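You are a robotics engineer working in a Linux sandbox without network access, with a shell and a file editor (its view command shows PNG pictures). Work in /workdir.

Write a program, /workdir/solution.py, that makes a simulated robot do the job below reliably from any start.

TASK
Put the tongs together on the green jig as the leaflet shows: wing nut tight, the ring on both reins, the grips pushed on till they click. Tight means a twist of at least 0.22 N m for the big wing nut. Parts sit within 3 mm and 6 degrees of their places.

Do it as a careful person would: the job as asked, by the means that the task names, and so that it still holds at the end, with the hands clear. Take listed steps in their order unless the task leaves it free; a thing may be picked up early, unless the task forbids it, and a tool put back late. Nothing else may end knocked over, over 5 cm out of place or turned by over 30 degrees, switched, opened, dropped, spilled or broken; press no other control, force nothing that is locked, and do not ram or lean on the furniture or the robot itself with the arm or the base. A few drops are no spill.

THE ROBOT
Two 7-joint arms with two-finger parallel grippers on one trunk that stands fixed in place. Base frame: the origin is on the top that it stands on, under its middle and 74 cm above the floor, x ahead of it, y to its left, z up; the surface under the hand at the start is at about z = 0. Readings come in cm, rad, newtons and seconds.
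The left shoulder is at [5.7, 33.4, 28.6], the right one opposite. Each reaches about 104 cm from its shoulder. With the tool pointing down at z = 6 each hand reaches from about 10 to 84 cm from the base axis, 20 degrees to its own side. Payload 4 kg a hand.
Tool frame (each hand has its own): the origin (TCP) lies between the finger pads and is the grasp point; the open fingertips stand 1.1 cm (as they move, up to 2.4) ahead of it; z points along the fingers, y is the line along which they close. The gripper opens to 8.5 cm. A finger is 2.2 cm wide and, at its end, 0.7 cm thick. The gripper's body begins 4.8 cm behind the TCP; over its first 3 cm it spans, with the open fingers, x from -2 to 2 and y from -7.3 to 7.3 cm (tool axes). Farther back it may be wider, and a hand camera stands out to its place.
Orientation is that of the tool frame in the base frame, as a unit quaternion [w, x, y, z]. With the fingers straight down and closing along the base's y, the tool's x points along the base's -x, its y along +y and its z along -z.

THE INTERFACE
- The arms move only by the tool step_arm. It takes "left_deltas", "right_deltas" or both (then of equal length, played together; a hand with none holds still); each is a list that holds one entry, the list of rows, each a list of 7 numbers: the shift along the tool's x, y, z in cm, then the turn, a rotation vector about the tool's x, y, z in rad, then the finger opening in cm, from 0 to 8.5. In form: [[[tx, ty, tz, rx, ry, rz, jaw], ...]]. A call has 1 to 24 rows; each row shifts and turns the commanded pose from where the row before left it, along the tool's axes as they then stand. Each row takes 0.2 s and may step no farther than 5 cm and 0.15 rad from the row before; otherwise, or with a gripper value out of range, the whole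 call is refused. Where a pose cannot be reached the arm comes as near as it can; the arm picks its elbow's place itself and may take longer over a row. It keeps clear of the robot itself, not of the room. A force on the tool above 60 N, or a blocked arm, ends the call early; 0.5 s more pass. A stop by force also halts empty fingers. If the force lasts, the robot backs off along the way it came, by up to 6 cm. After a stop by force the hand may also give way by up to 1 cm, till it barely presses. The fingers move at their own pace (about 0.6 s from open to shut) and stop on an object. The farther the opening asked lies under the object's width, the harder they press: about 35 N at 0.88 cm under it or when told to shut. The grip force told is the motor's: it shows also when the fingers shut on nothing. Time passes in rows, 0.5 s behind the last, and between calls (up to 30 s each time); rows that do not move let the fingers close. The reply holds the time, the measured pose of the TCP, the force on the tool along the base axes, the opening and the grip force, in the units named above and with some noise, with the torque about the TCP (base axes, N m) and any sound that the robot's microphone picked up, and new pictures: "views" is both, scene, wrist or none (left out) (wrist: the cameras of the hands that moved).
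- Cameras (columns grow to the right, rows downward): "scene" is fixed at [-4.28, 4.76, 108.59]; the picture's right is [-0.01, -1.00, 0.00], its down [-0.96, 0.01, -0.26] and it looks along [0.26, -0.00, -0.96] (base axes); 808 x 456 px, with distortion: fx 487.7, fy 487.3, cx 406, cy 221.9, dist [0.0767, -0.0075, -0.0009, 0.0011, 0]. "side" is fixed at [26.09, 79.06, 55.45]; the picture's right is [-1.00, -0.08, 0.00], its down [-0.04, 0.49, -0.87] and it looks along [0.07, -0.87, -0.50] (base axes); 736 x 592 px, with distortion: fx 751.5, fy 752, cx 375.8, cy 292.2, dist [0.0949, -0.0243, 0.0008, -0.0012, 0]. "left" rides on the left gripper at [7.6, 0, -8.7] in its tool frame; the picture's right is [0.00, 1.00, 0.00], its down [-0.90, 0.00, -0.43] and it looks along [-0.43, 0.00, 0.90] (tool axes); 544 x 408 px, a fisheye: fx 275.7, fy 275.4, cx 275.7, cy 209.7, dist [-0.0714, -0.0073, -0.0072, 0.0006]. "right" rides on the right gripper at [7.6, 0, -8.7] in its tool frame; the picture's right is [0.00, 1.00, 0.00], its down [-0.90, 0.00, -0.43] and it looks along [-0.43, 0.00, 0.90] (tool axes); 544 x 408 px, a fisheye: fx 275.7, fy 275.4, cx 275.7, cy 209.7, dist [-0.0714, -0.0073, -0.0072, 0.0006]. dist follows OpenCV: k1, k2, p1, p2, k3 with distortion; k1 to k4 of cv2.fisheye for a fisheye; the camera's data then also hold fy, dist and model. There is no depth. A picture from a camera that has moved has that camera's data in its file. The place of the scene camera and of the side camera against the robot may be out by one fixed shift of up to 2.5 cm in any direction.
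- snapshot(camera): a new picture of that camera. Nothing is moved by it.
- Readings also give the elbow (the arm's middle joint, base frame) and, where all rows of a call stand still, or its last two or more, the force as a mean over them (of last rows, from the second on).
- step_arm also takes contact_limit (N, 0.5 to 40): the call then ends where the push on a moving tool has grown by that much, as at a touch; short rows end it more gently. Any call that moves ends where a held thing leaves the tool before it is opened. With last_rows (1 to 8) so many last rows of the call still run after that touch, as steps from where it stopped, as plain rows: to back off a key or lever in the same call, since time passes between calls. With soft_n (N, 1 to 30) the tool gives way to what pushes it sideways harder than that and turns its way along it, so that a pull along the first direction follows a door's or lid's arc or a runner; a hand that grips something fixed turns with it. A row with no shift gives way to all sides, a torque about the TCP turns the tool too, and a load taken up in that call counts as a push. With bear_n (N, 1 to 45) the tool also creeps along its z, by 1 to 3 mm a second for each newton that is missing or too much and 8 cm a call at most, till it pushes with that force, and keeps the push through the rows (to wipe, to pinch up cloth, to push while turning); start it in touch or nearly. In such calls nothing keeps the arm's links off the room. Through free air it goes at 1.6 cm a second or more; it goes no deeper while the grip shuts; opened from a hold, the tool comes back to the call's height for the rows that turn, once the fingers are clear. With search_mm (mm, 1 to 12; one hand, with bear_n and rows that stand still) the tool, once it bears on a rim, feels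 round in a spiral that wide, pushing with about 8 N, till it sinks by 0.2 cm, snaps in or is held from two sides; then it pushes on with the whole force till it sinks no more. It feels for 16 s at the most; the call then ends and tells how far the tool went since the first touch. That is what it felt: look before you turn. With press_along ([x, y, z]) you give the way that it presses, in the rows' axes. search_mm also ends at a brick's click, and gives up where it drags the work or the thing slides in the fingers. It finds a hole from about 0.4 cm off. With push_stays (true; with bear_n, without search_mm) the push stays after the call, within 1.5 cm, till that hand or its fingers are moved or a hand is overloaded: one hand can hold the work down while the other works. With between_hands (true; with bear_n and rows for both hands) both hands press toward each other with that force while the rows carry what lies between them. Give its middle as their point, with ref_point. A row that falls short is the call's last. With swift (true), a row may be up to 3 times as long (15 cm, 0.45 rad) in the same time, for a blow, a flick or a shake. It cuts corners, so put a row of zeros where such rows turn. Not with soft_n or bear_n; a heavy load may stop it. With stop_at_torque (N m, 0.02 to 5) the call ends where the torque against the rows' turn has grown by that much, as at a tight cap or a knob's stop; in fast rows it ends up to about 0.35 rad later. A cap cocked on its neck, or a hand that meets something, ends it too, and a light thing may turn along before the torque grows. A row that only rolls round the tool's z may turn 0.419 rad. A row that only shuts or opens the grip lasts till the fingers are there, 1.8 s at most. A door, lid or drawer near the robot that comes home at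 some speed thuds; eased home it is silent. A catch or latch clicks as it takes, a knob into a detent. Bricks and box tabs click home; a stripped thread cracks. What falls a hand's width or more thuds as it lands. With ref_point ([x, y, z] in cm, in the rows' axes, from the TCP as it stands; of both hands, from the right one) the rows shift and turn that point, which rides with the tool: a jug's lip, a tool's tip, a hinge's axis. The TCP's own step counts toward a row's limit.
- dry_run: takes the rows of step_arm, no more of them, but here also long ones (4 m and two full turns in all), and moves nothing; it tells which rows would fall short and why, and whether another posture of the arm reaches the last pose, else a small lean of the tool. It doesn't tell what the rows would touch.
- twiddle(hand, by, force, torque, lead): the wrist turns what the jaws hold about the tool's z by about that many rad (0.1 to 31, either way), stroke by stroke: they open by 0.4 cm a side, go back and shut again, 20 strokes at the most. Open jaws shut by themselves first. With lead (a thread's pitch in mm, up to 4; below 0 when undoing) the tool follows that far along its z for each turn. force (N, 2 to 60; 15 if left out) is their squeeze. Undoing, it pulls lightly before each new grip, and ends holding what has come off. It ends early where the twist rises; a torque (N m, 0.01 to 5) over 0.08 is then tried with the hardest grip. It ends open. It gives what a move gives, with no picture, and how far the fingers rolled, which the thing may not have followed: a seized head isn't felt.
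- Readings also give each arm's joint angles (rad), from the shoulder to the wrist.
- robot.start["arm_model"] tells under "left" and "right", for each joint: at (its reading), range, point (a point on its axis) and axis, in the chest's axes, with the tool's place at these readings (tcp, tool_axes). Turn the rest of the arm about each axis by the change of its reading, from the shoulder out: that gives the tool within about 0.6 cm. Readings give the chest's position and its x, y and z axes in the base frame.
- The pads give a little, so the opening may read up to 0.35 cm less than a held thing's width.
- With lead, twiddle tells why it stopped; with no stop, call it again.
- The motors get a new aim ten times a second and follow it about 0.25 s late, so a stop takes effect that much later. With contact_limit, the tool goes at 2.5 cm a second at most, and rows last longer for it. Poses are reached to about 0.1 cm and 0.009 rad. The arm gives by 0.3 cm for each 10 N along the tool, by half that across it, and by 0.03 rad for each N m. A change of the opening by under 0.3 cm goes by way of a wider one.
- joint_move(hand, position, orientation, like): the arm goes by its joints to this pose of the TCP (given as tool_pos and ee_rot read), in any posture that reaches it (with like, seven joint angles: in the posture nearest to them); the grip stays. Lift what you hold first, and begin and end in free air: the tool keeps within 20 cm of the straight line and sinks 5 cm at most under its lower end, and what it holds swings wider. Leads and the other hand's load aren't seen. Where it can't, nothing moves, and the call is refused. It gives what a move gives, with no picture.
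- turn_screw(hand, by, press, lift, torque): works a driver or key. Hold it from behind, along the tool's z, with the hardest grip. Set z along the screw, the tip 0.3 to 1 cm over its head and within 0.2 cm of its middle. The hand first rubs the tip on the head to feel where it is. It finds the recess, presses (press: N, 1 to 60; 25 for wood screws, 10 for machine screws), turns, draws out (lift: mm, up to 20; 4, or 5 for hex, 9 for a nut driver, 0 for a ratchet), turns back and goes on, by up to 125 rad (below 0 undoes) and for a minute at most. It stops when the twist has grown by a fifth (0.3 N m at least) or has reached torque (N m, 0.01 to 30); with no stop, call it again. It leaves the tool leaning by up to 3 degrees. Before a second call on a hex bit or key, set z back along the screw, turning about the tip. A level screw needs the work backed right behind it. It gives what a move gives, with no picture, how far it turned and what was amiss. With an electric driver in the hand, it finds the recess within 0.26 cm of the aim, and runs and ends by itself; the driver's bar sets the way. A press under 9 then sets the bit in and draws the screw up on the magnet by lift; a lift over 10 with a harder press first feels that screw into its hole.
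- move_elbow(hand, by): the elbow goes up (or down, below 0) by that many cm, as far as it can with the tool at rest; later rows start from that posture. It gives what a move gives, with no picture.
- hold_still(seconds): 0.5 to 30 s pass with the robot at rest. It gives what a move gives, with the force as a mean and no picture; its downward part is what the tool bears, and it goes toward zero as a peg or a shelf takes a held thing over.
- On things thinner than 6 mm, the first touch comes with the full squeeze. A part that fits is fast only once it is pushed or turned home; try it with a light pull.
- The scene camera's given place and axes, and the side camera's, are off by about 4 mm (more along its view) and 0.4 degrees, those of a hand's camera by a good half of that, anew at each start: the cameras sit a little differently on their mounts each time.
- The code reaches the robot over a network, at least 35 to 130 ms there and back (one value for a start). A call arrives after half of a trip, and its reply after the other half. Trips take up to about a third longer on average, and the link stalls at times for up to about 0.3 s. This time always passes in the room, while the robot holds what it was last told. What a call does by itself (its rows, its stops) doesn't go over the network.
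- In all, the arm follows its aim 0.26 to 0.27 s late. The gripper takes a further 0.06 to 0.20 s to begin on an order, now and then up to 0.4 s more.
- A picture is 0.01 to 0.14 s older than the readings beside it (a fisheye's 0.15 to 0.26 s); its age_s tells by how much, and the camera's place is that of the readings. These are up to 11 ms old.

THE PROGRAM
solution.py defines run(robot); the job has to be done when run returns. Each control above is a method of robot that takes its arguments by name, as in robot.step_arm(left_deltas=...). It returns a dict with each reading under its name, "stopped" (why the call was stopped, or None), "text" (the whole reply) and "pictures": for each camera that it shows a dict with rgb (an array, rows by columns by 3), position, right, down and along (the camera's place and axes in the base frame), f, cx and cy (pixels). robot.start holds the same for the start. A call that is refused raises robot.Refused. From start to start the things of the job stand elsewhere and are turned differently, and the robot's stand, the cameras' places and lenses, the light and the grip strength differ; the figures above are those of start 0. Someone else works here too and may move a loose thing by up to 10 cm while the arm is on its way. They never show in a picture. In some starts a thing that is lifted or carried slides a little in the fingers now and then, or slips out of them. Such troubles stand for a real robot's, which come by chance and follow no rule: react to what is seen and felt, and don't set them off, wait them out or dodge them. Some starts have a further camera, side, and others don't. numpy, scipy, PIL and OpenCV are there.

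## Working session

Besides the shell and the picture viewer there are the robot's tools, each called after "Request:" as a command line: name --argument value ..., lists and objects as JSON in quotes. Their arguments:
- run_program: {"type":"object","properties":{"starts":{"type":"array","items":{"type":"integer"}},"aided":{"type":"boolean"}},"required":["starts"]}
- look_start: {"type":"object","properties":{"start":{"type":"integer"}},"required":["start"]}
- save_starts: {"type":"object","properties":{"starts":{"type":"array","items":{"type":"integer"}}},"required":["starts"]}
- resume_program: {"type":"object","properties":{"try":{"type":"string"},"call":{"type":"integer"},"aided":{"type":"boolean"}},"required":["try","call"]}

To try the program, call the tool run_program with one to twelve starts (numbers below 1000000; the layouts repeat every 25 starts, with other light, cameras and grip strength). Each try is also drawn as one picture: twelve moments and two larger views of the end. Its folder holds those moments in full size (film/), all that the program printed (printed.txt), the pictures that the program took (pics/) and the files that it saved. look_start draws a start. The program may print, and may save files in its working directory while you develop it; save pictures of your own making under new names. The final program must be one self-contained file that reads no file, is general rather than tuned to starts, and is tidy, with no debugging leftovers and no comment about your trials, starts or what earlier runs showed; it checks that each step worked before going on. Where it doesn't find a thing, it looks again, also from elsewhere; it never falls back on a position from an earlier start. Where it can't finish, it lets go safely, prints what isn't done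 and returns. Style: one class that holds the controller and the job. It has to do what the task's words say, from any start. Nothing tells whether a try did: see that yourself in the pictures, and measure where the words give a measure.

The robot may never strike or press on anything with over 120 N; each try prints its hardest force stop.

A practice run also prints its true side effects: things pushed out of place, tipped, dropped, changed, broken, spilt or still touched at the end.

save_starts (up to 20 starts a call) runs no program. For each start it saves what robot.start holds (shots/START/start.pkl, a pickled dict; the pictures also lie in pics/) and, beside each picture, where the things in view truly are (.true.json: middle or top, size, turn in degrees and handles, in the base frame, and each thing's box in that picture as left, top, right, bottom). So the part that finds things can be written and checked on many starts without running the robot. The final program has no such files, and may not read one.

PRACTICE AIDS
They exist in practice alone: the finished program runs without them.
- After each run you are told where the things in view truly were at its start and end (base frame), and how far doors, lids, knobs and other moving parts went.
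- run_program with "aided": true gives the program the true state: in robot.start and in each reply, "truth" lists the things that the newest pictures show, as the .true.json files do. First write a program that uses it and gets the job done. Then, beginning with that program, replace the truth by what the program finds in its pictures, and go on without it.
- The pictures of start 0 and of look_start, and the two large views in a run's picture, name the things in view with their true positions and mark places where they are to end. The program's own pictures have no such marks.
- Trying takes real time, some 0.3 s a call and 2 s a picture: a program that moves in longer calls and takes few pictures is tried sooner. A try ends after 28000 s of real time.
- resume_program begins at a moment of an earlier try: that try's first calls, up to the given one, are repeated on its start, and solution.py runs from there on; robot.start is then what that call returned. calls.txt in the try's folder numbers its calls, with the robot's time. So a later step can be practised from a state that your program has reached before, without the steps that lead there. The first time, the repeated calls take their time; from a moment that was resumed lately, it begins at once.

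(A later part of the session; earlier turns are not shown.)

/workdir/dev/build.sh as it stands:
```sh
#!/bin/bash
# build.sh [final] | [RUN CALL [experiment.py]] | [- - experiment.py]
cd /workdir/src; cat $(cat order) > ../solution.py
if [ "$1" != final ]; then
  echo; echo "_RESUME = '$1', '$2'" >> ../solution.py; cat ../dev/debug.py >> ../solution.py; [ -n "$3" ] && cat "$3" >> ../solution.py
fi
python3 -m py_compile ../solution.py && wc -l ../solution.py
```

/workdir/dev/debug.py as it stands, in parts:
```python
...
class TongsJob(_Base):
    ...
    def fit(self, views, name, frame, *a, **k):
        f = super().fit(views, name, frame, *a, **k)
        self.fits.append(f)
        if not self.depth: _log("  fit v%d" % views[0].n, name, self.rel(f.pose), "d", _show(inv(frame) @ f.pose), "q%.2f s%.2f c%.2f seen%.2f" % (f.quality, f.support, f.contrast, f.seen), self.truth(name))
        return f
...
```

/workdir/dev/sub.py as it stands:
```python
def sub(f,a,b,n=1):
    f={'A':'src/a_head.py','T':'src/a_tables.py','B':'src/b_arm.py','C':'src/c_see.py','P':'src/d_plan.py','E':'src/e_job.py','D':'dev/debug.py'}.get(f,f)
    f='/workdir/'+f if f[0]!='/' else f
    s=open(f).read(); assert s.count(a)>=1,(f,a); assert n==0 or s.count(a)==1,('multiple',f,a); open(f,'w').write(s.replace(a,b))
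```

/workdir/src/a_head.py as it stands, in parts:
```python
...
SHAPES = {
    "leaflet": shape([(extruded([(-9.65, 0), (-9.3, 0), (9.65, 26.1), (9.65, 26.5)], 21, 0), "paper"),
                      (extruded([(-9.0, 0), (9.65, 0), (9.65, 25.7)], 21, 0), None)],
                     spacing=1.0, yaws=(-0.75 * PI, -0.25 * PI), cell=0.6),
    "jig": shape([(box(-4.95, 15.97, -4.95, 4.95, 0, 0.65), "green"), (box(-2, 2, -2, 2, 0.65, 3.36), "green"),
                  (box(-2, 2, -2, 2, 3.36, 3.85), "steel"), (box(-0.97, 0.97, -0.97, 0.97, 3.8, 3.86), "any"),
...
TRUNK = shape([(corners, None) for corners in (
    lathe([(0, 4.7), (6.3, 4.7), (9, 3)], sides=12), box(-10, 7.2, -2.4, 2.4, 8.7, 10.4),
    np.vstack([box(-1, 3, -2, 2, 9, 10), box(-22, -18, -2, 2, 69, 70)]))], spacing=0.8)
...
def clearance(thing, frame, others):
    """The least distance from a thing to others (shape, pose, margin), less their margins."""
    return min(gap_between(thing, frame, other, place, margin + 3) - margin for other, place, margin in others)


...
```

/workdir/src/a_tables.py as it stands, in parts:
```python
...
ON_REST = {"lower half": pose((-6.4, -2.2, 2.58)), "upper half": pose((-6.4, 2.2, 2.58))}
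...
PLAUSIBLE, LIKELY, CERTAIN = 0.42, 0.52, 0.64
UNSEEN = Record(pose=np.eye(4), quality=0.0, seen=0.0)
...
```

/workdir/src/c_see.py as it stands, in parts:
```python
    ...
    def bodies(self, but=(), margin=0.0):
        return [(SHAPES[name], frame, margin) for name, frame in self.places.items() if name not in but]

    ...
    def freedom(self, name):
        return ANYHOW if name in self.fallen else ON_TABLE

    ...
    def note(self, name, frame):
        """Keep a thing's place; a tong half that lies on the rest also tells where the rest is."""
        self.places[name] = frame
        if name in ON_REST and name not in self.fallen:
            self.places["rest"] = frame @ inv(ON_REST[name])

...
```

```bash
cd /workdir; cat dev/debug.py; cat dev/off.py; cat dev/sub.py; ls dev; grep -n "spot" runs/026_start2/log.txt | cut -c1-200 | head -40
```

```text
# ---- development add-on
import pickle as _pk, time as _tm, traceback as _tb, copy as _cp, shutil as _sh
np.set_printoptions(precision=2, suppress=True, linewidth=200)
_LOG = open("log.txt", "w", buffering=1); _T0 = _tm.time(); _C0 = _tm.process_time()
def _log(*a): print(*a, file=_LOG)
def _show(T): return "[%.2f %.2f %.2f|%.1f %.1f %.1f]" % (*T[:3, 3], *Rotation.from_matrix(T[:3, :3]).as_euler("xyz", degrees=True))
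_Base = TongsJob
_SKIP = ("robot", "reading", "arms", "depth", "surveyed", "fits")
class TongsJob(_Base):
    fits = []; n = 0; calls = 0; depth = 0; surveyed = False
    def rel(self, T): return _show(inv(self.places["jig"]) @ T) if "jig" in self.places else _show(T)
    def truths(self, name):
        key = name.split()[-1] if "washer" not in name else name
        return [t for t in self.reading.get("truth", []) if key in t["name"]]
    def truth(self, name):
        J = self.places.get("jig", np.eye(4))
        return " ".join("T%s y%.0f t%.0f" % (moved(inv(J), np.array(t["centre"], float)), t["yaw"] - np.degrees(np.arctan2(J[1, 0], J[0, 0])), t["tilt"]) for t in self.truths(name))
    def state(self):
        state = {k: v for k, v in vars(self).items() if k not in _SKIP}
        state["arms"] = {s: {k: (vars(v) if k == "load" and v else v) for k, v in vars(a).items() if k in ("aim", "jaw", "load", "retreat")} for s, a in self.arms.items()}
        return state
    def order(self, arm, control, yielding=False, **a):
        want = arm.aim; self.calls += 1
        try: return super().order(arm, control, yielding, **a)
        finally:
            r = self.reading; t = self.tool(arm); rows = a.get(arm.side + "_deltas", [[]])[0]
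            _log("   #%d %s %s%s" % (self.calls, arm.side[0], control[:4], len(rows) or ""), " ".join("%s=%.2g" % (k[:4], v) for k, v in a.items() if k in ("bear_n", "search_mm", "contact_limit", "stop_at_torque")),
                 self.rel(t @ FLIP), "e", (t - want)[:3, 3], "F", np.array(r[arm.side + "_force"]), "Tz", r[arm.side + "_ft_torque"][2], "w", r[arm.side + "_gripper_width"], "g%.0f" % r[arm.side + "_grip_force"],
                 ("held " + self.rel(self.held(arm))) if arm.load else "", (r["stopped"] or "").split("hand): ")[-1][:70], *["%s=%s" % (k, v) for k, v in r.items() if not k.startswith(("left", "right", "chest", "stopped")) and k not in ("text", "time", "pictures", "truth", "arm_model")])
    def develop(self, camera, picture):
        self.n += 1; self.calls += camera == "scene"
        _pk.dump(dict(cam=camera, pic={**picture, "rgb": cv2.imencode(".png", picture["rgb"])[1]}, reading={k: v for k, v in self.reading.items() if k != "pictures"}, state=self.state()), open("v%03d.pkl" % self.n, "wb"))
        v = super().develop(camera, picture); v.n = self.n
        return v
    def fit(self, views, name, frame, *a, **k):
        f = super().fit(views, name, frame, *a, **k)
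        self.fits.append(f)
        if not self.depth: _log("  fit v%d" % views[0].n, name, self.rel(f.pose), "d", _show(inv(frame) @ f.pose), "q%.2f s%.2f c%.2f seen%.2f" % (f.quality, f.support, f.contrast, f.seen), self.truth(name))
        return f
    def spot(self, view, name, *a):
        self.depth += 1
        try: f = super().spot(view, name, *a)
        finally: self.depth -= 1
        _log("  spot v%d" % view.n, name, "r%.0f" % a[1] if a[1:] else "", self.rel(f.pose), "q%.2f seen%.2f" % (f.quality, f.seen), self.truth(name))
        return f
    def check_hold(self, arm):
        g = arm.load.grasp; self.depth += 1; self.fits = []
        try: super().check_hold(arm)
        finally: self.depth -= 1
        t = self.tool(arm); T = [moved(inv(t), np.array(q["centre"], float)) for q in self.truths(arm.load.name)]; T = [(c, q["tilt"]) for c, q in zip(T, self.truths(arm.load.name)) if norm(c) < 9]
        _log("  HOLD v%d" % self.n, arm.load.name, _show(inv(arm.load.grasp) @ np.eye(4)), "SAME" if apart(g, arm.load.grasp)[0] < 1e-3 else "CHANGED " + _show(g @ inv(arm.load.grasp)), "q", np.array([f.quality for f in self.fits]), "first", _show(inv(self.fits[0].pose) @ self.fits[1].pose), "T", *T[:1])
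    def calibrate(self, arm):
        super().calibrate(arm); _log(" CAL", arm.side, "jig", _show(self.places["jig"]), "mount", _show(self.mountings[arm.side]))
    def pick(self, plan):
        _log(" PICK", plan.load.name, plan.arm.side, "cost %.1f" % plan.cost, "open", plan.load.opening, "grasp", _show(plan.load.grasp @ FLIP), "goal", self.rel(plan.goal)); super().pick(plan)
    def survey(self):
        if not self.surveyed: super().survey()
    def mount(self, name):
        if name not in self.mounted: super().mount(name)
    def keep_at_hand(self, name):
        if not self.mounted: super().keep_at_hand(name)
    def attempt(self, step, *a, **k):
        def logged(*a):
            _log("STEP", step.__name__, *a, "call", self.calls, "t %.0f real %.0f cpu %.0f" % (self.reading["time"], _tm.time() - _T0, _tm.process_time() - _C0))
            _pk.dump(self.state(), open("s%d.pkl" % self.calls, "wb"))
            try: return step(*a)
            except Exception as e:
                _log("SETBACK", repr(e)[:300]); raise
        return super().attempt(logged, *a, **k)
def _job(robot):
    import glob, os
    if robot.start["time"] > 0.5:
        d = "/workdir/runs/" + _RESUME[0]; now = robot.start; _sh.copy(d + "/start.pkl", "start.pkl")
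        job = TongsJob(Record(start=_pk.load(open(d + "/start.pkl", "rb")))); job.robot, job.reading, job.surveyed = robot, now, True
        f = d + "/s%s.pkl" % _RESUME[1]
        state = _pk.load(open(f, "rb")) if os.path.exists(f) else _pk.load(open(d + "/v015.pkl", "rb"))["state"]
        for k, v in state.items():
            if k != "arms": setattr(job, k, v)
        for s, a in job.arms.items():
            for k, v in state["arms"][s].items(): setattr(a, k, Record(**v) if isinstance(v, dict) else v)
            if apart(a.aim, job.tool(a))[0] > 0.5: a.aim = job.tool(a)
        job.calls = int(_RESUME[1])
        return job
    _pk.dump({k: v for k, v in robot.start.items() if k != "pictures"}, open("start.pkl", "wb"))
    return TongsJob(robot)
def run(robot):
    job = _job(robot)
    try: job.run()
    except Exception: _log(_tb.format_exc()); raise
    finally:
        _log("END t %.0f real %.0f cpu %.0f" % (job.reading["time"], _tm.time() - _T0, _tm.process_time() - _C0))
        if "jig" in job.places: _log("JIG", _show(job.places["jig"]))
import sys,pickle,json,time,types,importlib.util,numpy as np,cv2,os
sys.path.insert(0,'/workdir/dev'); from mont import mont
np.set_printoptions(precision=2,suppress=True,linewidth=170)
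def load():
    src=''.join(open('/workdir/src/'+f).read() for f in open('/workdir/src/order').read().split())
    fn='/tmp/sol_%d.py'%os.getpid(); open(fn,'w').write(src); sp=importlib.util.spec_from_file_location('sol',fn); m=importlib.util.module_from_spec(sp); sys.modules['sol']=m; sp.loader.exec_module(m); return m
S=load()
def job(start): return S.TongsJob(types.SimpleNamespace(start=start))
def shot(n): return pickle.load(open(f'/workdir/shots/{n}/start.pkl','rb'))
def truth(things):
    o={}; D=np.pi/180; halves=[]; grips=[]
    for t in things:
        c=np.array(t['centre'],float); y=t['yaw']*D; n=t['name']
        if 'bolt' in n: o['bolt']=S.level(c-[0,0,2.15],y)
        elif 'washer' in n: o[n]=S.level(c-[0,0,.11],0)
        elif 'nut' in n: o['wing nut']=S.level(c-[0,0,1.1],y)
        elif 'ring' in n: o['ring']=S.level(c,y)
        elif 'grip' in n: grips.append(S.level(c,y))
        elif 'rest' in n: o['rest']=S.level(c*[1,1,0],y)
        elif 'peg' in n or 'leaf' in n: o[n]=S.level(c*[1,1,0],y)
    for k,g in zip(('first grip','second grip'),grips): o[k]=g
    if 'rest' in o:
        o['lower half']=o['rest']@S.pose((-6.4,-2.2,2.58)); o['upper half']=o['rest']@S.pose((-6.4,2.2,2.58))
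    return o
def shot_truth(n):
    th={}
    for c in ('scene','side','left','right'):
        for t in json.load(open(f'/workdir/shots/{n}/pics/000_{c}.true.json'))['things']: th[t['name'],tuple(t['centre'])]=t
    return truth(th.values())
def draw(view,items,zoom=None,size=(480,360),cover=()):
    im=view.rgb[:,:,::-1].astype(np.uint8).copy(); P=[]
    for th,T in items:
        th=S.SHAPES[th] if isinstance(th,str) else th
        eye=view.camera[:3,3]; f=np.einsum("ijk,ik->ij",th.normals,S.moved(np.linalg.inv(T),eye)-th.points)>0; sh=(th.normals[:,0]*th.normals[:,1]).sum(1)<.5
        k=((f[:,0]!=f[:,1])|(f.all(1)&sh))
        if (th.colours!='').any(): k&=th.colours!=''
        p=S.moved(T,th.points[k]); p=p[~S.hidden(p,eye,[(th,T,-.04),*cover])]; uv=S.project(view,p); P.append(uv[S.in_picture(view,uv)])
    uv=np.vstack(P) if P else np.zeros((0,2))
    if zoom and len(uv):
        lo=uv.min(0)-zoom;hi=uv.max(0)+zoom;c=(lo+hi)/2;k=min(size[0]/(hi-lo)[0],size[1]/(hi-lo)[1],7)
        M=np.array([[k,0,size[0]/2-k*c[0]],[0,k,size[1]/2-k*c[1]]]); im=cv2.warpAffine(im,M,size,flags=cv2.INTER_CUBIC); uv=uv@M[:,:2].T+M[:,2]
    for p in uv: cv2.circle(im,tuple(np.round(p*8).astype(int).tolist()),8 if zoom else 3,(255,0,255),-1,cv2.LINE_AA,3)
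    return im
PAL=dict(table=(90,140,170),green=(0,200,0),brown=(0,40,110),orange=(0,110,255),brass=(0,255,255),steel=(255,130,60),black=(0,0,0),paper=(255,255,255))
def classes(view):
    return np.clip(sum(view.shares[c][...,None]*np.array(v) for c,v in PAL.items())/sum(view.shares.values())[...,None],0,255).astype(np.uint8)
def label(im,t): cv2.putText(im,t,(3,14),0,.45,(255,255,0),1); return im
def oldview(j,path,cam=None):
    d=pickle.load(open(path,'rb')); p=d['pic']; r=dict(d.get('last') or d['r']); j.reading=r
    if cam is None: cam=min(j.arms,key=lambda s:np.linalg.norm(np.array(r[s+'_tool_pos'])-p['position']))
    arm=j.arms[cam]; p={**p,'position':S.moved(j.tool(arm),S.CAMERA_PLACE)}
    return j.develop(cam,p)
def show(T): return np.r_[T[:3,3],S.turn_of(T)/S.DEGREE]
def start1():
    j=job(shot(1)); j.places=shot_truth(1); j.places['jig']=S.level((39.2,-1.2,0),-1.56); j.mountings=pickle.load(open('/tmp/m1.pkl','rb')) if os.path.exists('/tmp/m1.pkl') else {}
    if j.mountings: j.places['jig']=j.mountings.pop('jig')
    return j

def runview(run,n):
    """job + view n of a run folder"""
    import glob
    d=glob.glob(f'/workdir/runs/{run}*')[0]; j=job(pickle.load(open(d+'/start.pkl','rb'))); v=pickle.load(open(d+f'/v{n:03d}.pkl','rb'))
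    j.reading=v['reading']; st=v['state']
    for k in st:
        if k!='arms': setattr(j,k,st[k])
    for s,a in st['arms'].items():
        for k,x in a.items(): setattr(j.arms[s],k,types.SimpleNamespace(**x) if isinstance(x,dict) else x)
    p=dict(v['pic']); p['rgb']=cv2.imdecode(p['rgb'],1)
    return j,j.develop(v['cam'],p)
def sub(f,a,b,n=1):
    f={'A':'src/a_head.py','T':'src/a_tables.py','B':'src/b_arm.py','C':'src/c_see.py','P':'src/d_plan.py','E':'src/e_job.py','D':'dev/debug.py'}.get(f,f)
    f='/workdir/'+f if f[0]!='/' else f
    s=open(f).read(); assert s.count(a)>=1,(f,a); assert n==0 or s.count(a)==1,('multiple',f,a); open(f,'w').write(s.replace(a,b))
base.py
base2.py
build.sh
cam.py
debug.py
jig1.par
kin.py
kin2.py
m2.py
m3.py
m4.py
m5.py
m6.py
m_jig.py
meas.py
mont.py
off.py
sub.py
4:  spot v1 leaflet () [61.58 -1.90 0.00|0.0 0.0 -98.3] q0.74 seen0.53 
5:  spot v1 jig () [33.95 3.10 0.00|0.0 0.0 -90.0] q0.78 seen0.94 
16:  spot v2 jig (6,) [-0.80 1.13 0.00|0.0 0.0 0.1] q0.75 seen0.91 
30:  spot v7 jig (6,) [-0.27 0.31 0.00|0.0 0.0 0.1] q0.62 seen0.91 
37:  spot v12 leaflet () [5.50 27.63 0.00|0.0 0.0 -8.3] q0.70 seen0.53 
38:  spot v12 lower half () [-10.02 -14.52 2.58|0.0 0.0 -18.6] q0.74 seen0.90 T[ -2.48 -17.73   2.6 ] y-65 t90 T[ -0.68 -12.44   2.6 ] y177 t90
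39:  spot v12 upper half () [-8.62 -10.35 2.58|0.0 0.0 -18.4] q0.74 seen0.89 T[ -2.48 -17.73   2.6 ] y-65 t90 T[ -0.68 -12.44   2.6 ] y177 t90
40:  spot v12 first grip () [38.02 5.59 1.10|0.0 0.0 13.6] q0.81 seen0.91 T[ 42.42 -17.44   1.1 ] y30 t90 T[38.12  5.56  1.1 ] y14 t90
41:  spot v12 second grip () [42.33 -17.39 1.10|0.0 0.0 29.7] q0.76 seen0.91 T[ 42.42 -17.44   1.1 ] y30 t90 T[38.12  5.56  1.1 ] y14 t90
42:  spot v12 peg board () [-26.38 -0.70 0.00|0.0 0.0 153.4] q0.59 seen1.00 T[-26.48  -0.73   1.4 ] y-26 t0
43:  spot v13 peg board () [-6.19 -14.62 0.00|0.0 0.0 177.8] q0.50 seen0.29 T[-26.48  -0.73   1.4 ] y-26 t0
44:  spot v14 peg board () [4.68 -16.48 0.00|0.0 0.0 -107.4] q0.78 seen0.31 T[-26.48  -0.73   1.4 ] y-26 t0
45:  spot v12 brass washer (np.float64(6.078194176270157),) [0.04 -10.69 2.20|0.0 0.0 91.4] q0.17 seen0.53 T[-29.18   0.57   2.3 ] y-26 t0
46:  spot v13 brass washer (np.float64(6.078194176270157),) [1.09 -20.57 2.20|0.0 0.0 80.3] q0.42 seen0.54 T[-29.18   0.57   2.3 ] y-26 t0
47:  spot v14 brass washer (np.float64(6.078194176270157),) [7.32 -12.86 2.20|0.0 0.0 89.0] q0.52 seen0.62 T[-29.18   0.57   2.3 ] y-26 t0
48:  spot v12 steel washer (np.float64(6.078194176270157),) [6.60 -23.13 2.20|0.0 0.0 77.2] q0.30 seen0.60 T[-23.78  -2.03   2.3 ] y-26 t0
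49:  spot v13 steel washer (np.float64(6.078194176270157),) [6.22 -22.64 2.20|0.0 0.0 99.9] q0.45 seen0.44 T[-23.78  -2.03   2.3 ] y-26 t0
50:  spot v14 steel washer (np.float64(6.078194176270157),) [8.85 -13.25 2.20|0.0 0.0 87.3] q0.61 seen0.51 T[-23.78  -2.03   2.3 ] y-26 t0
51:  spot v12 ring () [-9.57 3.21 1.00|0.0 0.0 100.3] q0.68 seen1.00 T[-9.58  3.17  1.  ] y-80 t0
52:  spot v12 bolt () [-16.50 2.64 0.00|0.0 0.0 109.2] q0.73 seen0.96 T[-16.58   2.67   2.2 ] y105 t0
53:  spot v12 wing nut () [26.08 0.41 0.00|0.0 0.0 177.0] q0.66 seen0.83 T[26.12  0.36  1.1 ] y-3 t0
63:  spot v15 bolt (2,) [-16.52 2.65 0.00|0.0 0.0 104.6] q0.70 seen0.96 T[-16.58   2.67   2.2 ] y105 t0
66:  spot v15 ring (2,) [-9.58 3.24 1.00|0.0 0.0 100.8] q0.62 seen1.00 T[-9.58  3.17  1.  ] y-80 t0
67:  spot v15 ring (13,) [-9.58 3.24 1.00|0.0 0.0 100.8] q0.62 seen1.00 T[-9.58  3.17  1.  ] y-80 t0
135:  spot v23 bolt (2,) [-1.20 2.03 0.98|-152.5 88.6 -9.5] q0.38 seen0.38 T[ 0.02 -0.04  5.5 ] y90 t0
136:  spot v23 bolt (13,) [8.67 -4.11 -0.05|-2.0 -0.5 179.6] q0.41 seen0.83 T[ 0.02 -0.04  5.5 ] y90 t0
138:  spot v23 upper half (2,) [-8.56 -10.33 2.58|0.0 0.0 -18.6] q0.64 seen0.87 T[ -2.48 -17.73   2.6 ] y-65 t90 T[ -0.68 -12.44   2.6 ] y177 t90
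139:  spot v23 upper half (13,) [-8.56 -10.33 2.58|0.0 0.0 -18.6] q0.64 seen0.87 T[ -2.48 -17.73   2.6 ] y-65 t90 T[ -0.68 -12.44   2.6 ] y177 t90
146:  spot v24 bolt (2,) [-1.40 -0.28 -0.01|-1.4 0.4 91.3] q0.55 seen0.19 T[ 0.02 -0.04  5.5 ] y90 t0
147:  spot v24 bolt (13,) [8.72 -4.10 -0.05|0.2 -2.3 89.6] q0.41 seen0.83 T[ 0.02 -0.04  5.5 ] y90 t0
152:  spot v25 bolt (2,) [1.12 -1.32 -0.01|-0.6 -3.2 106.0] q0.47 seen0.26 T[ 0.02 -0.04  5.5 ] y90 t0
153:  spot v25 bolt (13,) [-3.43 -11.11 0.94|-167.4 87.6 18.0] q0.51 seen0.35 T[ 0.02 -0.04  5.5 ] y90 t0
168:  spot v27 bolt (2,) [1.40 1.44 -0.00|1.4 0.3 91.7] q0.66 seen0.19 T[ 0.02 -0.04  5.5 ] y90 t0
173:  spot v28 bolt (2,) [-0.01 1.73 0.06|-6.9 3.6 144.8] q0.44 seen0.25 T[ 0.02 -0.04  5.5 ] y90 t0
174:  spot v28 bolt (13,) [-6.82 3.71 0.84|150.3 68.7 163.2] q0.38 seen0.65 T[ 0.02 -0.04  5.5 ] y90 t0
189:  spot v30 bolt (2,) [1.73 -2.24 0.92|-178.1 83.4 -89.8] q0.50 seen0.35 T[ 0.02 -0.04  5.5 ] y90 t0
190:  spot v30 bolt (13,) [8.85 -4.09 -0.04|-2.1 1.1 178.9] q0.41 seen0.83 T[ 0.02 -0.04  5.5 ] y90 t0
195:  spot v31 bolt (2,) [1.32 -1.73 0.92|179.7 84.2 0.9] q0.58 seen0.25 T[ 0.02 -0.04  5.5 ] y90 t0
196:  spot v31 bolt (13,) [9.75 -5.60 0.91|179.2 78.8 -90.8] q0.36 seen0.66 T[ 0.02 -0.04  5.5 ] y90 t0
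198:  spot v32 bolt () [25.28 15.14 0.93|-179.2 83.8 -10.0] q0.47 seen0.72 T[ 0.02 -0.04  5.5 ] y90 t0
```

```bash
cd /workdir; cat > /tmp/e.py <<'EOF'
from sub import sub
sub('C','''    def spot(self, view, name, centre=(0, 0), reach=np.inf):''','''    def sighting(self, view, name, frame, slack=0.5):
        """A fit whose quality is marked down where the thing would be mostly hidden, or inside another."""
        found = self.fit([view], name, frame, self.freedom(name), slack=slack)
        others = self.bodies((name, "rest") if name in ON_REST else (name,)) + [(TRUNK, np.eye(4), 0)]
        found.quality *= np.sqrt(min(found.seen / 0.55, 1)) * (clearance(SHAPES[name], found.pose, others) > -0.45)
        return found

    def spot(self, view, name, centre=(0, 0), reach=np.inf):''')
sub('C','''        sightings = [self.fit([view], name, frame, self.freedom(name))
                     for score, frame in proposals if score > max(score for score, _ in proposals) - 0.2]
        return max(sightings, key=lambda found: found.quality * min(found.seen / 0.3, 1), default=UNSEEN)''','''        sightings = [self.sighting(view, name, frame)
                     for score, frame in proposals if score > max(score for score, _ in proposals) - 0.2]
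        return max(sightings, key=quality, default=UNSEEN)''')
sub('C','''            found = self.spot(view, name, *where)
            best = found if found.quality > best.quality and found.seen > 0.25 else best
''','''            best = max(best, self.spot(view, name, *where), key=quality)
''')
sub('C','''        best = self.fit([view], name, self.places[name], self.freedom(name), slack=1.0)
''','''        best = self.sighting(view, name, self.places[name], slack=1.0)
''')
sub('C','''key=lambda found: found.quality)
        if best.quality > LIKELY and best.seen > 0.25:
            self.note(name, best.pose)
        return best.quality > LIKELY and best.seen > 0.25''','''key=quality)
        if best.quality > LIKELY:
            self.note(name, best.pose)
        return best.quality > LIKELY''')
sub('A','''from itertools import chain, islice, product
''','''from itertools import chain, islice, product
from operator import attrgetter
''')
sub('T','''UNSEEN = Record(pose=np.eye(4), quality=0.0, seen=0.0)
''','''UNSEEN = Record(pose=np.eye(4), quality=0.0, seen=0.0)
quality = attrgetter("quality")
''')
EOF
PYTHONPATH=dev python3 /tmp/e.py; cat /tmp/t.py; dev/build.sh
```

```text
import sys; sys.path.insert(0,'/workdir/dev')
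from off import *
from multiprocessing import Pool
cv2.setNumThreads(1)
ORDER=['leaflet','jig','lower half','upper half','rest','first grip','second grip','peg board','brass washer','steel washer','ring','bolt','wing nut']
def one(n):
    s=shot(n); j=job(s); t=time.time(); j.mountings['scene']=np.eye(4); v=j.develop('scene',s['pictures']['scene']); T=shot_truth(n); out=[]
    for name in ORDER:
        pr=j.proposals(v,name,S.pose((0,0,S.PARTS[name].rests if name in S.PARTS else 0)),(0,0),np.inf)
        fs=[j.fit([v],name,p) for sc,p in pr]
        k=int(np.argmax([f.quality*min(f.seen/.3,1)*(sc>pr[0][0]-.2) for f,(sc,p) in zip(fs,pr)])); j.places[name]=fs[k].pose
        out.append((name,[(sc,f.support,f.contrast,f.seen,f.pose) for f,(sc,p) in zip(fs,pr)],k))
    return n,out,T,time.time()-t,draw(v,j.places.items())
if __name__=='__main__':
    N=list(range(15))+list(range(25,40))
    with Pool(2) as p: R=p.map(one,N)
    pickle.dump([r[:4] for r in R],open('/tmp/scene.pkl','wb')); pickle.dump({r[0]:r[4] for r in R},open('/tmp/scene_im.pkl','wb'))
    for n,out,T,dt,_ in R:
        e={}
        for name,c,k in out:
            if name in T:
                o=[T[name]] if 'grip' not in name else [T[g] for g in T if 'grip' in g]
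                e[name]=min((c[k][4][:2,3]-x[:2,3] for x in o),key=np.linalg.norm)
        m=np.median(list(e.values()),0)
        print(n,'%.0fs'%dt,' '.join(f'{name[:7]}:{np.linalg.norm(e[name]-m):.1f}({c[k][0]:.2f},{c[k][1]:.2f},{c[k][2]:.2f},{c[k][3]:.1f})' for name,c,k in out if name in e and (np.linalg.norm(e[name]-m)>1.5)))
    for i,name in enumerate(ORDER):
        a=np.array([r[1][i][1][r[1][i][2]][:3] for r in R]); b=np.array([max((c[:3] for kk,c in enumerate(r[1][i][1]) if np.linalg.norm((c[4]-r[1][i][1][r[1][i][2]][4])[:2,3])>2.5),key=sum,default=(0,0,0)) for r in R])
        print(name,np.percentile(a,[10,50],axis=0).T.round(2).tolist(),'other',np.percentile(b,[50,90],axis=0).T.round(2).tolist())

1267 ../solution.py
```

Request:
run_program --starts '[2,4]' --aided true

```text
start 2: the program ran to its end; ended at 1119 s after 338 calls; force stops 0; side effects: none; picture: runs/032_start2/film.png
truly, at the start (base frame, cm): pivot bolt middle [37.2, 20.6, 2.2], turned 15.0 degrees; grooved tong half middle [16.8, 6.5, 2.6], turned -155.0 degrees; brass washer middle [35.1, 33.2, 2.3], turned -116.0 degrees; grooved tong half middle [22.1, 4.7, 2.6], turned 87.0 degrees; steel washer middle [32.5, 27.8, 2.3], turned -116.0 degrees; rein ring middle [37.7, 13.6, 1.0], turned -170.0 degrees; big wing nut middle [34.9, -22.1, 1.1], turned -93.0 degrees; wooden grip middle [17.1, -38.4, 1.1], turned -60.0 degrees; wooden grip middle [40.1, -34.1, 1.1], turned -76.0 degrees; peg board middle [33.8, 30.5, 1.4], turned -116.0 degrees; leaflet middle [62.0, -1.1, 13.3], turned -98.0 degrees; tong rest middle [20.0, 7.2, 1.1], turned -109.0 degrees
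truly, at the end (base frame, cm): pivot bolt middle [34.5, 4.0, 5.5], turned 0.0 degrees; grooved tong half middle [33.9, -4.2, 5.1], turned -88.0 degrees; brass washer middle [35.1, 33.2, 2.3], turned -116.0 degrees; grooved tong half middle [22.1, 4.7, 2.6], turned 16.0 degrees; steel washer middle [32.5, 27.8, 2.3], turned -116.0 degrees; rein ring middle [37.7, 13.6, 1.0], turned -170.0 degrees; big wing nut middle [34.9, -22.1, 1.1], turned -93.0 degrees; wooden grip middle [17.1, -38.4, 1.1], turned -60.0 degrees; wooden grip middle [40.1, -34.1, 1.1], turned -76.0 degrees; peg board middle [33.8, 30.5, 1.4], turned -116.0 degrees
Trying again: the brass washer is nowhere to be seen.
Trying again: the brass washer is nowhere to be seen.
Trying again: the brass washer is nowhere to be seen.
Trying again: the brass washer is nowhere to be seen.
Trying again: there is no way to take the brass washer.
Trying again: the brass washer is nowhere to be seen.
Giving up: the brass washer is nowhere to be seen. Not in place: brass washer, upper half, steel washer, wing nut, ring, first grip, second grip.

start 4: the program crashed; ended at 1553 s after 467 calls; force stops 0; side effects: none; picture: runs/032_start4/film.png
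truly, at the start (base frame, cm): pivot bolt middle [25.7, 31.7, 2.2], turned -155.0 degrees; grooved tong half middle [19.0, -12.8, 2.6], turned -128.0 degrees; brass washer middle [34.5, 21.5, 2.3], turned -120.0 degrees; grooved tong half middle [24.5, -11.9, 2.6], turned 115.0 degrees; steel washer middle [31.5, 16.3, 2.3], turned -120.0 degrees; rein ring middle [16.6, 12.8, 1.0], turned 109.0 degrees; big wing nut middle [34.3, -27.4, 1.1], turned -148.0 degrees; wooden grip middle [20.2, -46.0, 1.1], turned -115.0 degrees; wooden grip middle [36.8, -46.5, 1.1], turned -96.0 degrees; peg board middle [33.0, 18.9, 1.4], turned -120.0 degrees; leaflet middle [62.3, -8.5, 13.3], turned -105.0 degrees; tong rest middle [21.5, -10.7, 1.1], turned -81.0 degrees
truly, at the end (base frame, cm): pivot bolt middle [34.5, -1.0, 5.5], turned 176.0 degrees; grooved tong half middle [33.9, -9.2, 5.1], turned -43.0 degrees; brass washer middle [34.5, -1.0, 5.0], turned -121.0 degrees; grooved tong half middle [35.0, -9.2, 5.1], turned 137.0 degrees; steel washer middle [34.5, -1.0, 6.2], turned -121.0 degrees; rein ring middle [16.6, 12.8, 1.0], turned 109.0 degrees; big wing nut middle [34.5, -1.0, 7.4], turned 137.0 degrees; wooden grip middle [20.2, -46.0, 1.1], turned -115.0 degrees; wooden grip middle [36.8, -46.5, 1.1], turned -96.0 degrees; peg board middle [33.0, 18.9, 1.4], turned -120.0 degrees
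Trying again: the lower half is no longer where it was.
Trying again: the wing nut has left the fingers.
Trying again: the wing nut is nowhere to be seen.
Trying again: the wing nut is nowhere to be seen.
Trying again: the wing nut is nowhere to be seen.
Trying again: the wing nut is nowhere to be seen.
Giving up: the wing nut is nowhere to be seen. Not in place: wing nut, ring, first grip, second grip.
Traceback (most recent call last):
  File "solution.py", line 1263, in run
    try: job.run()
         ~~~~~~~^^
  File "solution.py", line 1168, in run
    self.recover()
    ~~~~~~~~~~~~^^
  File "solution.py", line 1145, in recover
    self.inspect(name)
    ~~~~~~~~~~~~^^^^^^
  File "solution.py", line 833, in inspect
    self.find(name, [self.overview()])
    ~~~~~~~~~^^^^^^^^^^^^^^^^^^^^^^^^^
  File "solution.py", line 790, in find
    raise RuntimeError(f"the {name} is nowhere to be seen")
RuntimeError: the wing nut is nowhere to be seen
```

```bash
cd /workdir; grep -nE "STEP|SETBACK|PICK|brass" runs/032_start2/log.txt | cut -c1-170 | sed -n 1,45p; echo; grep -nE "STEP|SETBACK|PICK|HOLD" runs/032_start4/log.txt | cut -c1-200 | head -40
```

```text
1:STEP survey call 0 t 0 real 0 cpu 0
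45:  spot v12 brass washer r6 [9.22 -13.64 2.20|0.0 0.0 87.0] q0.23 seen0.60 T[-29.2    0.55   2.3 ] y-26 t0
46:  spot v13 brass washer r6 [1.15 -20.54 2.20|0.0 0.0 80.1] q0.40 seen0.52 T[-29.2    0.55   2.3 ] y-26 t0
47:  spot v14 brass washer r6 [7.24 -12.94 2.20|0.0 0.0 88.9] q0.52 seen0.59 T[-29.2    0.55   2.3 ] y-26 t0
50:  spot v15 brass washer r6 [8.20 -13.97 2.20|0.0 0.0 89.8] q0.31 seen0.56 T[-29.2    0.55   2.3 ] y-26 t0
53:  spot v16 brass washer r6 [4.39 -21.39 2.20|0.0 0.0 88.5] q0.52 seen0.59 T[-29.2    0.55   2.3 ] y-26 t0
56:  spot v17 brass washer r6 [10.08 -14.61 2.20|0.0 0.0 92.3] q0.24 seen0.57 T[-29.2    0.55   2.3 ] y-26 t0
60:  spot v18 brass washer r6 [1.96 -10.31 2.20|0.0 0.0 92.0] q0.47 seen0.69 T[-29.2    0.55   2.3 ] y-26 t0
64:  spot v19 brass washer r6 [2.49 -10.78 2.20|0.0 0.0 89.9] q0.41 seen0.60 T[-29.2    0.55   2.3 ] y-26 t0
68:  spot v20 brass washer r6 [8.75 -13.18 2.20|0.0 0.0 95.2] q0.37 seen0.65 T[-29.2    0.55   2.3 ] y-26 t0
72:  spot v21 brass washer r6 [3.26 -11.96 2.20|0.0 0.0 84.8] q0.40 seen0.48 T[-29.2    0.55   2.3 ] y-26 t0
76:  spot v22 brass washer r6 [7.76 -11.99 2.20|0.0 0.0 78.0] q0.45 seen0.73 T[-29.2    0.55   2.3 ] y-26 t0
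77:SETBACK RuntimeError('the brass washer is nowhere to be seen')
78:STEP survey call 49 t 193 real 265 cpu 36
121:  spot v34 brass washer r6 [9.26 -13.17 2.20|0.0 0.0 78.3] q0.16 seen0.59 T[-29.2    0.56   2.3 ] y-26 t0
122:  spot v35 brass washer r6 [2.06 -12.05 2.20|0.0 0.0 88.2] q0.34 seen0.54 T[-29.2    0.56   2.3 ] y-26 t0
123:  spot v36 brass washer r6 [4.22 -21.19 2.20|0.0 0.0 88.5] q0.52 seen0.59 T[-29.2    0.56   2.3 ] y-26 t0
151:STEP keep_at_hand wing nut call 91 t 351 real 484 cpu 67
152:STEP keep_at_hand ring call 91 t 351 real 485 cpu 67
153:STEP keep_at_hand first grip call 91 t 351 real 485 cpu 67
154:STEP keep_at_hand second grip call 91 t 351 real 485 cpu 68
155:STEP mount bolt call 91 t 351 real 486 cpu 68
165: PICK bolt left cost 0.1 open 2.5 grasp [0.00 0.00 3.80|0.0 0.0 -0.0] goal [0.00 0.00 3.38|0.0 0.0 90.0]
190:STEP mount lower half call 113 t 402 real 553 cpu 73
201:  fit v49 brass washer [5.37 -21.08 2.20|0.0 0.0 96.4] d [0.14 -1.15 0.00|0.0 0.0 7.9] q0.16 s0.22 c0.01 seen0.54 T[-29.2    0.56   2.3 ] y-26 t0
202:  spot v49 brass washer r2 [4.96 -22.39 2.20|0.0 0.0 91.2] q0.24 seen0.59 T[-29.2    0.56   2.3 ] y-26 t0
203:  spot v49 brass washer r13 [7.11 -13.65 2.20|0.0 0.0 90.9] q0.26 seen0.59 T[-29.2    0.56   2.3 ] y-26 t0
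207: PICK lower half right cost 0.7 open 2.7 grasp [4.30 -1.56 1.50|0.0 0.0 -16.0] goal [0.00 0.00 5.08|0.0 0.0 -0.0]
234:STEP mount brass washer call 137 t 461 real 642 cpu 84
238:  fit v55 brass washer [4.70 -21.27 2.20|0.0 0.0 92.0] d [-0.06 -0.48 0.00|0.0 0.0 3.5] q0.10 s0.14 c-0.00 seen0.88 T[-29.2    0.56   2.3 ] y-26 t0
239:  spot v55 brass washer r2 [5.80 -23.09 2.20|0.0 0.0 93.1] q0.19 seen0.88 T[-29.2    0.56   2.3 ] y-26 t0
240:  spot v55 brass washer r13 [7.27 -13.79 2.20|0.0 0.0 87.5] q0.24 seen0.61 T[-29.2    0.56   2.3 ] y-26 t0
245:  fit v56 brass washer [4.52 -21.36 2.20|0.0 0.0 87.6] d [-0.16 -0.30 0.00|0.0 0.0 -0.9] q0.12 s0.17 c0.01 seen0.87 T[-29.2    0.56   2.3 ] y-26 t0
246:  spot v56 brass washer r2 [6.00 -19.44 2.20|0.0 0.0 92.3] q0.12 seen0.88 T[-29.2    0.56   2.3 ] y-26 t0
247:  spot v56 brass washer r13 [-0.52 -10.70 2.20|0.0 0.0 82.3] q0.12 seen0.56 T[-29.2    0.56   2.3 ] y-26 t0
249:  spot v57 brass washer r6 [2.11 -11.14 2.20|0.0 0.0 99.7] q0.14 seen0.55 T[-29.2    0.56   2.3 ] y-26 t0
252:  spot v58 brass washer r6 [3.21 -13.32 2.20|0.0 0.0 70.6] q0.35 seen0.57 T[-29.2    0.56   2.3 ] y-26 t0
255:  spot v59 brass washer r6 [7.20 -12.79 2.20|0.0 0.0 90.4] q0.52 seen0.62 T[-29.2    0.56   2.3 ] y-26 t0
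259:  fit v60 brass washer [7.44 -12.44 2.20|0.0 0.0 89.2] d [0.35 -0.24 0.00|0.0 0.0 -1.1] q0.14 s0.20 c-0.01 seen0.49 T[-29.2    0.56   2.3 ] y-26 t0
260:  spot v60 brass washer r2 [6.25 -12.88 2.20|0.0 0.0 100.5] q0.18 seen0.56 T[-29.2    0.56   2.3 ] y-26 t0
261:  spot v60 brass washer r13 [8.50 0.06 2.20|0.0 0.0 91.7] q0.15 seen0.52 T[-29.2    0.56   2.3 ] y-26 t0
265:  fit v61 brass washer [7.63 -12.49 2.20|0.0 0.0 89.6] d [0.30 -0.43 0.00|0.0 0.0 -0.8] q0.23 s0.32 c0.01 seen0.60 T[-29.2    0.56   2.3 ] y-26 t0
266:  spot v61 brass washer r2 [9.47 -11.53 2.20|0.0 0.0 91.7] q0.19 seen0.88 T[-29.2    0.56   2.3 ] y-26 t0
267:  spot v61 brass washer r13 [6.60 -1.17 2.20|0.0 0.0 80.7] q0.10 seen0.47 T[-29.2    0.56   2.3 ] y-26 t0
269:  spot v62 brass washer r6 [-0.91 -10.54 2.20|0.0 0.0 80.8] q0.14 seen0.57 T[-29.2    0.56   2.3 ] y-26 t0

1:STEP survey call 0 t 0 real 0 cpu 0
50:STEP keep_at_hand wing nut call 28 t 117 real 180 cpu 31
58: PICK wing nut right cost 0.8 open 3.2 grasp [0.00 0.00 2.54|0.0 0.0 0.0] goal [1.03 11.48 0.00|0.0 0.0 -179.9]
71:  HOLD v18 wing nut [-0.03 0.03 2.56|-180.0 -0.1 -179.6] SAME q [0.66 0.68] first [-0.00 -0.01 -0.03|-0.0 0.2 0.1] T (array([-0.05,  0.05,  1.48]), 1)
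75:  HOLD v19 wing nut [-0.02 0.00 2.57|-179.9 -1.1 -179.4] CHANGED [-0.01 -0.03 -0.01|0.0 1.0 -0.2] q [0.5  0.55 0.55 0.56 0.55 0.54 0.56 0.27 0.27 0.28] first [0.01 -0.03 -0.02|0.0 -1.0 -0.1] T (arr
79:STEP keep_at_hand ring call 47 t 190 real 278 cpu 41
80:STEP keep_at_hand first grip call 47 t 190 real 278 cpu 41
81:STEP keep_at_hand second grip call 47 t 190 real 278 cpu 42
82:STEP mount bolt call 47 t 190 real 279 cpu 42
93: PICK bolt left cost 2.2 open 2.5 grasp [0.31 -0.18 3.75|0.0 -15.0 150.0] goal [0.00 0.00 3.38|0.0 0.0 90.0]
106:  HOLD v23 bolt [0.61 -0.01 3.64|173.5 10.6 -32.5] CHANGED [-0.08 0.05 -0.04|1.4 2.3 1.1] q [0.5  0.58 0.58 0.59 0.27 0.5  0.25 0.29 0.27 0.29] first [-0.08 0.05 -0.04|1.4 2.3 1.1] T (array([ 0.15
110:  HOLD v24 bolt [0.61 -0.01 3.64|173.5 10.6 -32.5] SAME q [0.67 0.7 ] first [-0.00 -0.01 0.02|-0.1 -0.1 0.4] T (array([0.1 , 0.03, 1.54]), 3)
124:STEP mount lower half call 75 t 278 real 412 cpu 56
137: PICK lower half right cost 0.9 open 2.7 grasp [4.30 -1.56 1.50|0.0 0.0 -16.0] goal [0.00 0.00 5.08|0.0 0.0 0.0]
142:SETBACK RuntimeError('the lower half is no longer where it was')
144:STEP mount lower half call 82 t 299 real 441 cpu 61
157: PICK lower half right cost 0.9 open 2.7 grasp [4.30 -1.56 1.50|0.0 0.0 -16.0] goal [0.00 0.00 5.08|0.0 0.0 0.0]
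170:  HOLD v32 lower half [4.60 0.33 1.53|179.8 -0.1 164.0] SAME q [0.55 0.55] first [-0.01 -0.01 -0.01|-0.4 -0.9 0.2] T (array([-3.46,  1.94,  1.56]), 90)
174:  HOLD v33 lower half [4.60 0.33 1.53|179.8 -0.1 164.0] SAME q [0.45 0.49 0.5  0.49 0.49 0.46 0.49 0.42 0.42 0.48] first [0.01 0.03 0.07|0.0 0.2 -0.1] T (array([-3.48,  1.93,  1.49]), 90)
184:STEP mount brass washer call 106 t 369 real 555 cpu 70
195: PICK brass washer left cost 0.3 open 4.1 grasp [0.00 0.00 2.05|0.0 0.0 90.0] goal [0.00 0.00 4.95|0.0 0.0 90.0]
208:  HOLD v38 brass washer [0.05 -0.00 2.04|-171.6 0.2 -89.8] CHANGED [0.01 0.04 -0.10|8.3 0.0 0.1] q [0.55 0.64 0.64 0.64 0.6  0.61 0.58 0.43 0.61 0.49] first [0.01 0.04 -0.10|8.3 0.0 0.1] T (array(
212:  HOLD v39 brass washer [0.05 -0.00 2.04|-171.6 0.2 -89.8] SAME q [0.7 0.7] first [0.00 -0.00 0.00|-0.5 -0.0 0.1] T (array([0.02, 0.02, 1.77]), 8)
220:STEP mount upper half call 129 t 424 real 634 cpu 75
228: PICK upper half right cost 1.2 open 2.7 grasp [4.30 1.56 1.50|0.0 0.0 16.0] goal [0.00 0.00 5.08|0.0 0.0 0.0]
241:  HOLD v44 upper half [4.60 -0.31 1.39|-179.8 -0.0 -164.2] SAME q [0.46 0.51 0.51 0.51 0.51 0.48 0.51 0.5  0.34 0.48] first [-0.00 0.02 0.03|-0.2 0.8 -0.2] T (array([-3.44, -1.93,  1.39]), 90)
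245:  HOLD v45 upper half [4.60 -0.31 1.39|-179.8 -0.0 -164.2] SAME q [0.44 0.44 0.45 0.44 0.44 0.45 0.43 0.45 0.29 0.41] first [0.00 0.00 0.19|-0.1 0.6 -0.3] T (array([-3.14, -3.2 ,  5.16]), 90)
253:STEP mount steel washer call 152 t 479 real 717 cpu 84
263: PICK steel washer left cost 0.0 open 3.8 grasp [0.00 0.00 2.06|0.0 0.0 -0.0] goal [0.00 0.00 6.05|0.0 0.0 90.0]
276:  HOLD v50 steel washer [-0.07 0.03 2.06|-179.9 -0.0 -179.8] SAME q [0.6  0.63] first [0.02 -0.00 -0.02|-0.0 -3.3 -0.1] T (array([-0.04, -0.02,  1.93]), 2)
280:  HOLD v51 steel washer [-0.12 0.03 2.16|-179.9 7.6 -179.7] CHANGED [0.05 0.00 -0.10|0.0 -7.6 -0.0] q [0.53 0.6  0.6  0.61 0.6  0.61 0.56 0.58 0.61 0.21] first [0.05 0.00 -0.10|0.0 -7.6 -0.0] T (a
288:STEP mount wing nut call 175 t 527 real 791 cpu 89
297: PICK wing nut right cost 0.5 open 3.2 grasp [0.00 0.00 2.54|0.0 0.0 -0.0] goal [0.00 0.00 7.20|0.0 0.0 120.0]
310:  HOLD v56 wing nut [-0.07 0.01 2.60|-179.8 0.0 179.8] SAME q [0.6  0.66] first [-0.01 -0.02 -0.03|0.1 0.7 0.1] T (array([-0.1 , -0.  ,  1.44]), 1)
314:  HOLD v57 wing nut [-0.07 0.01 2.60|-179.8 0.0 179.8] SAME q [0.58 0.59] first [0.01 -0.00 -0.03|0.0 -0.9 -0.1] T (array([-0.1,  0. ,  1.5]), 1)
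322:  HOLD v58 wing nut [-0.07 0.01 2.60|-179.8 0.0 179.8] SAME q [0.56 0.6 ] first [0.02 -0.00 -0.04|0.0 -1.1 -0.1] T (array([-0.07,  0.05,  1.5 ]), 1)
392:SETBACK RuntimeError('the wing nut has left the fingers')
```

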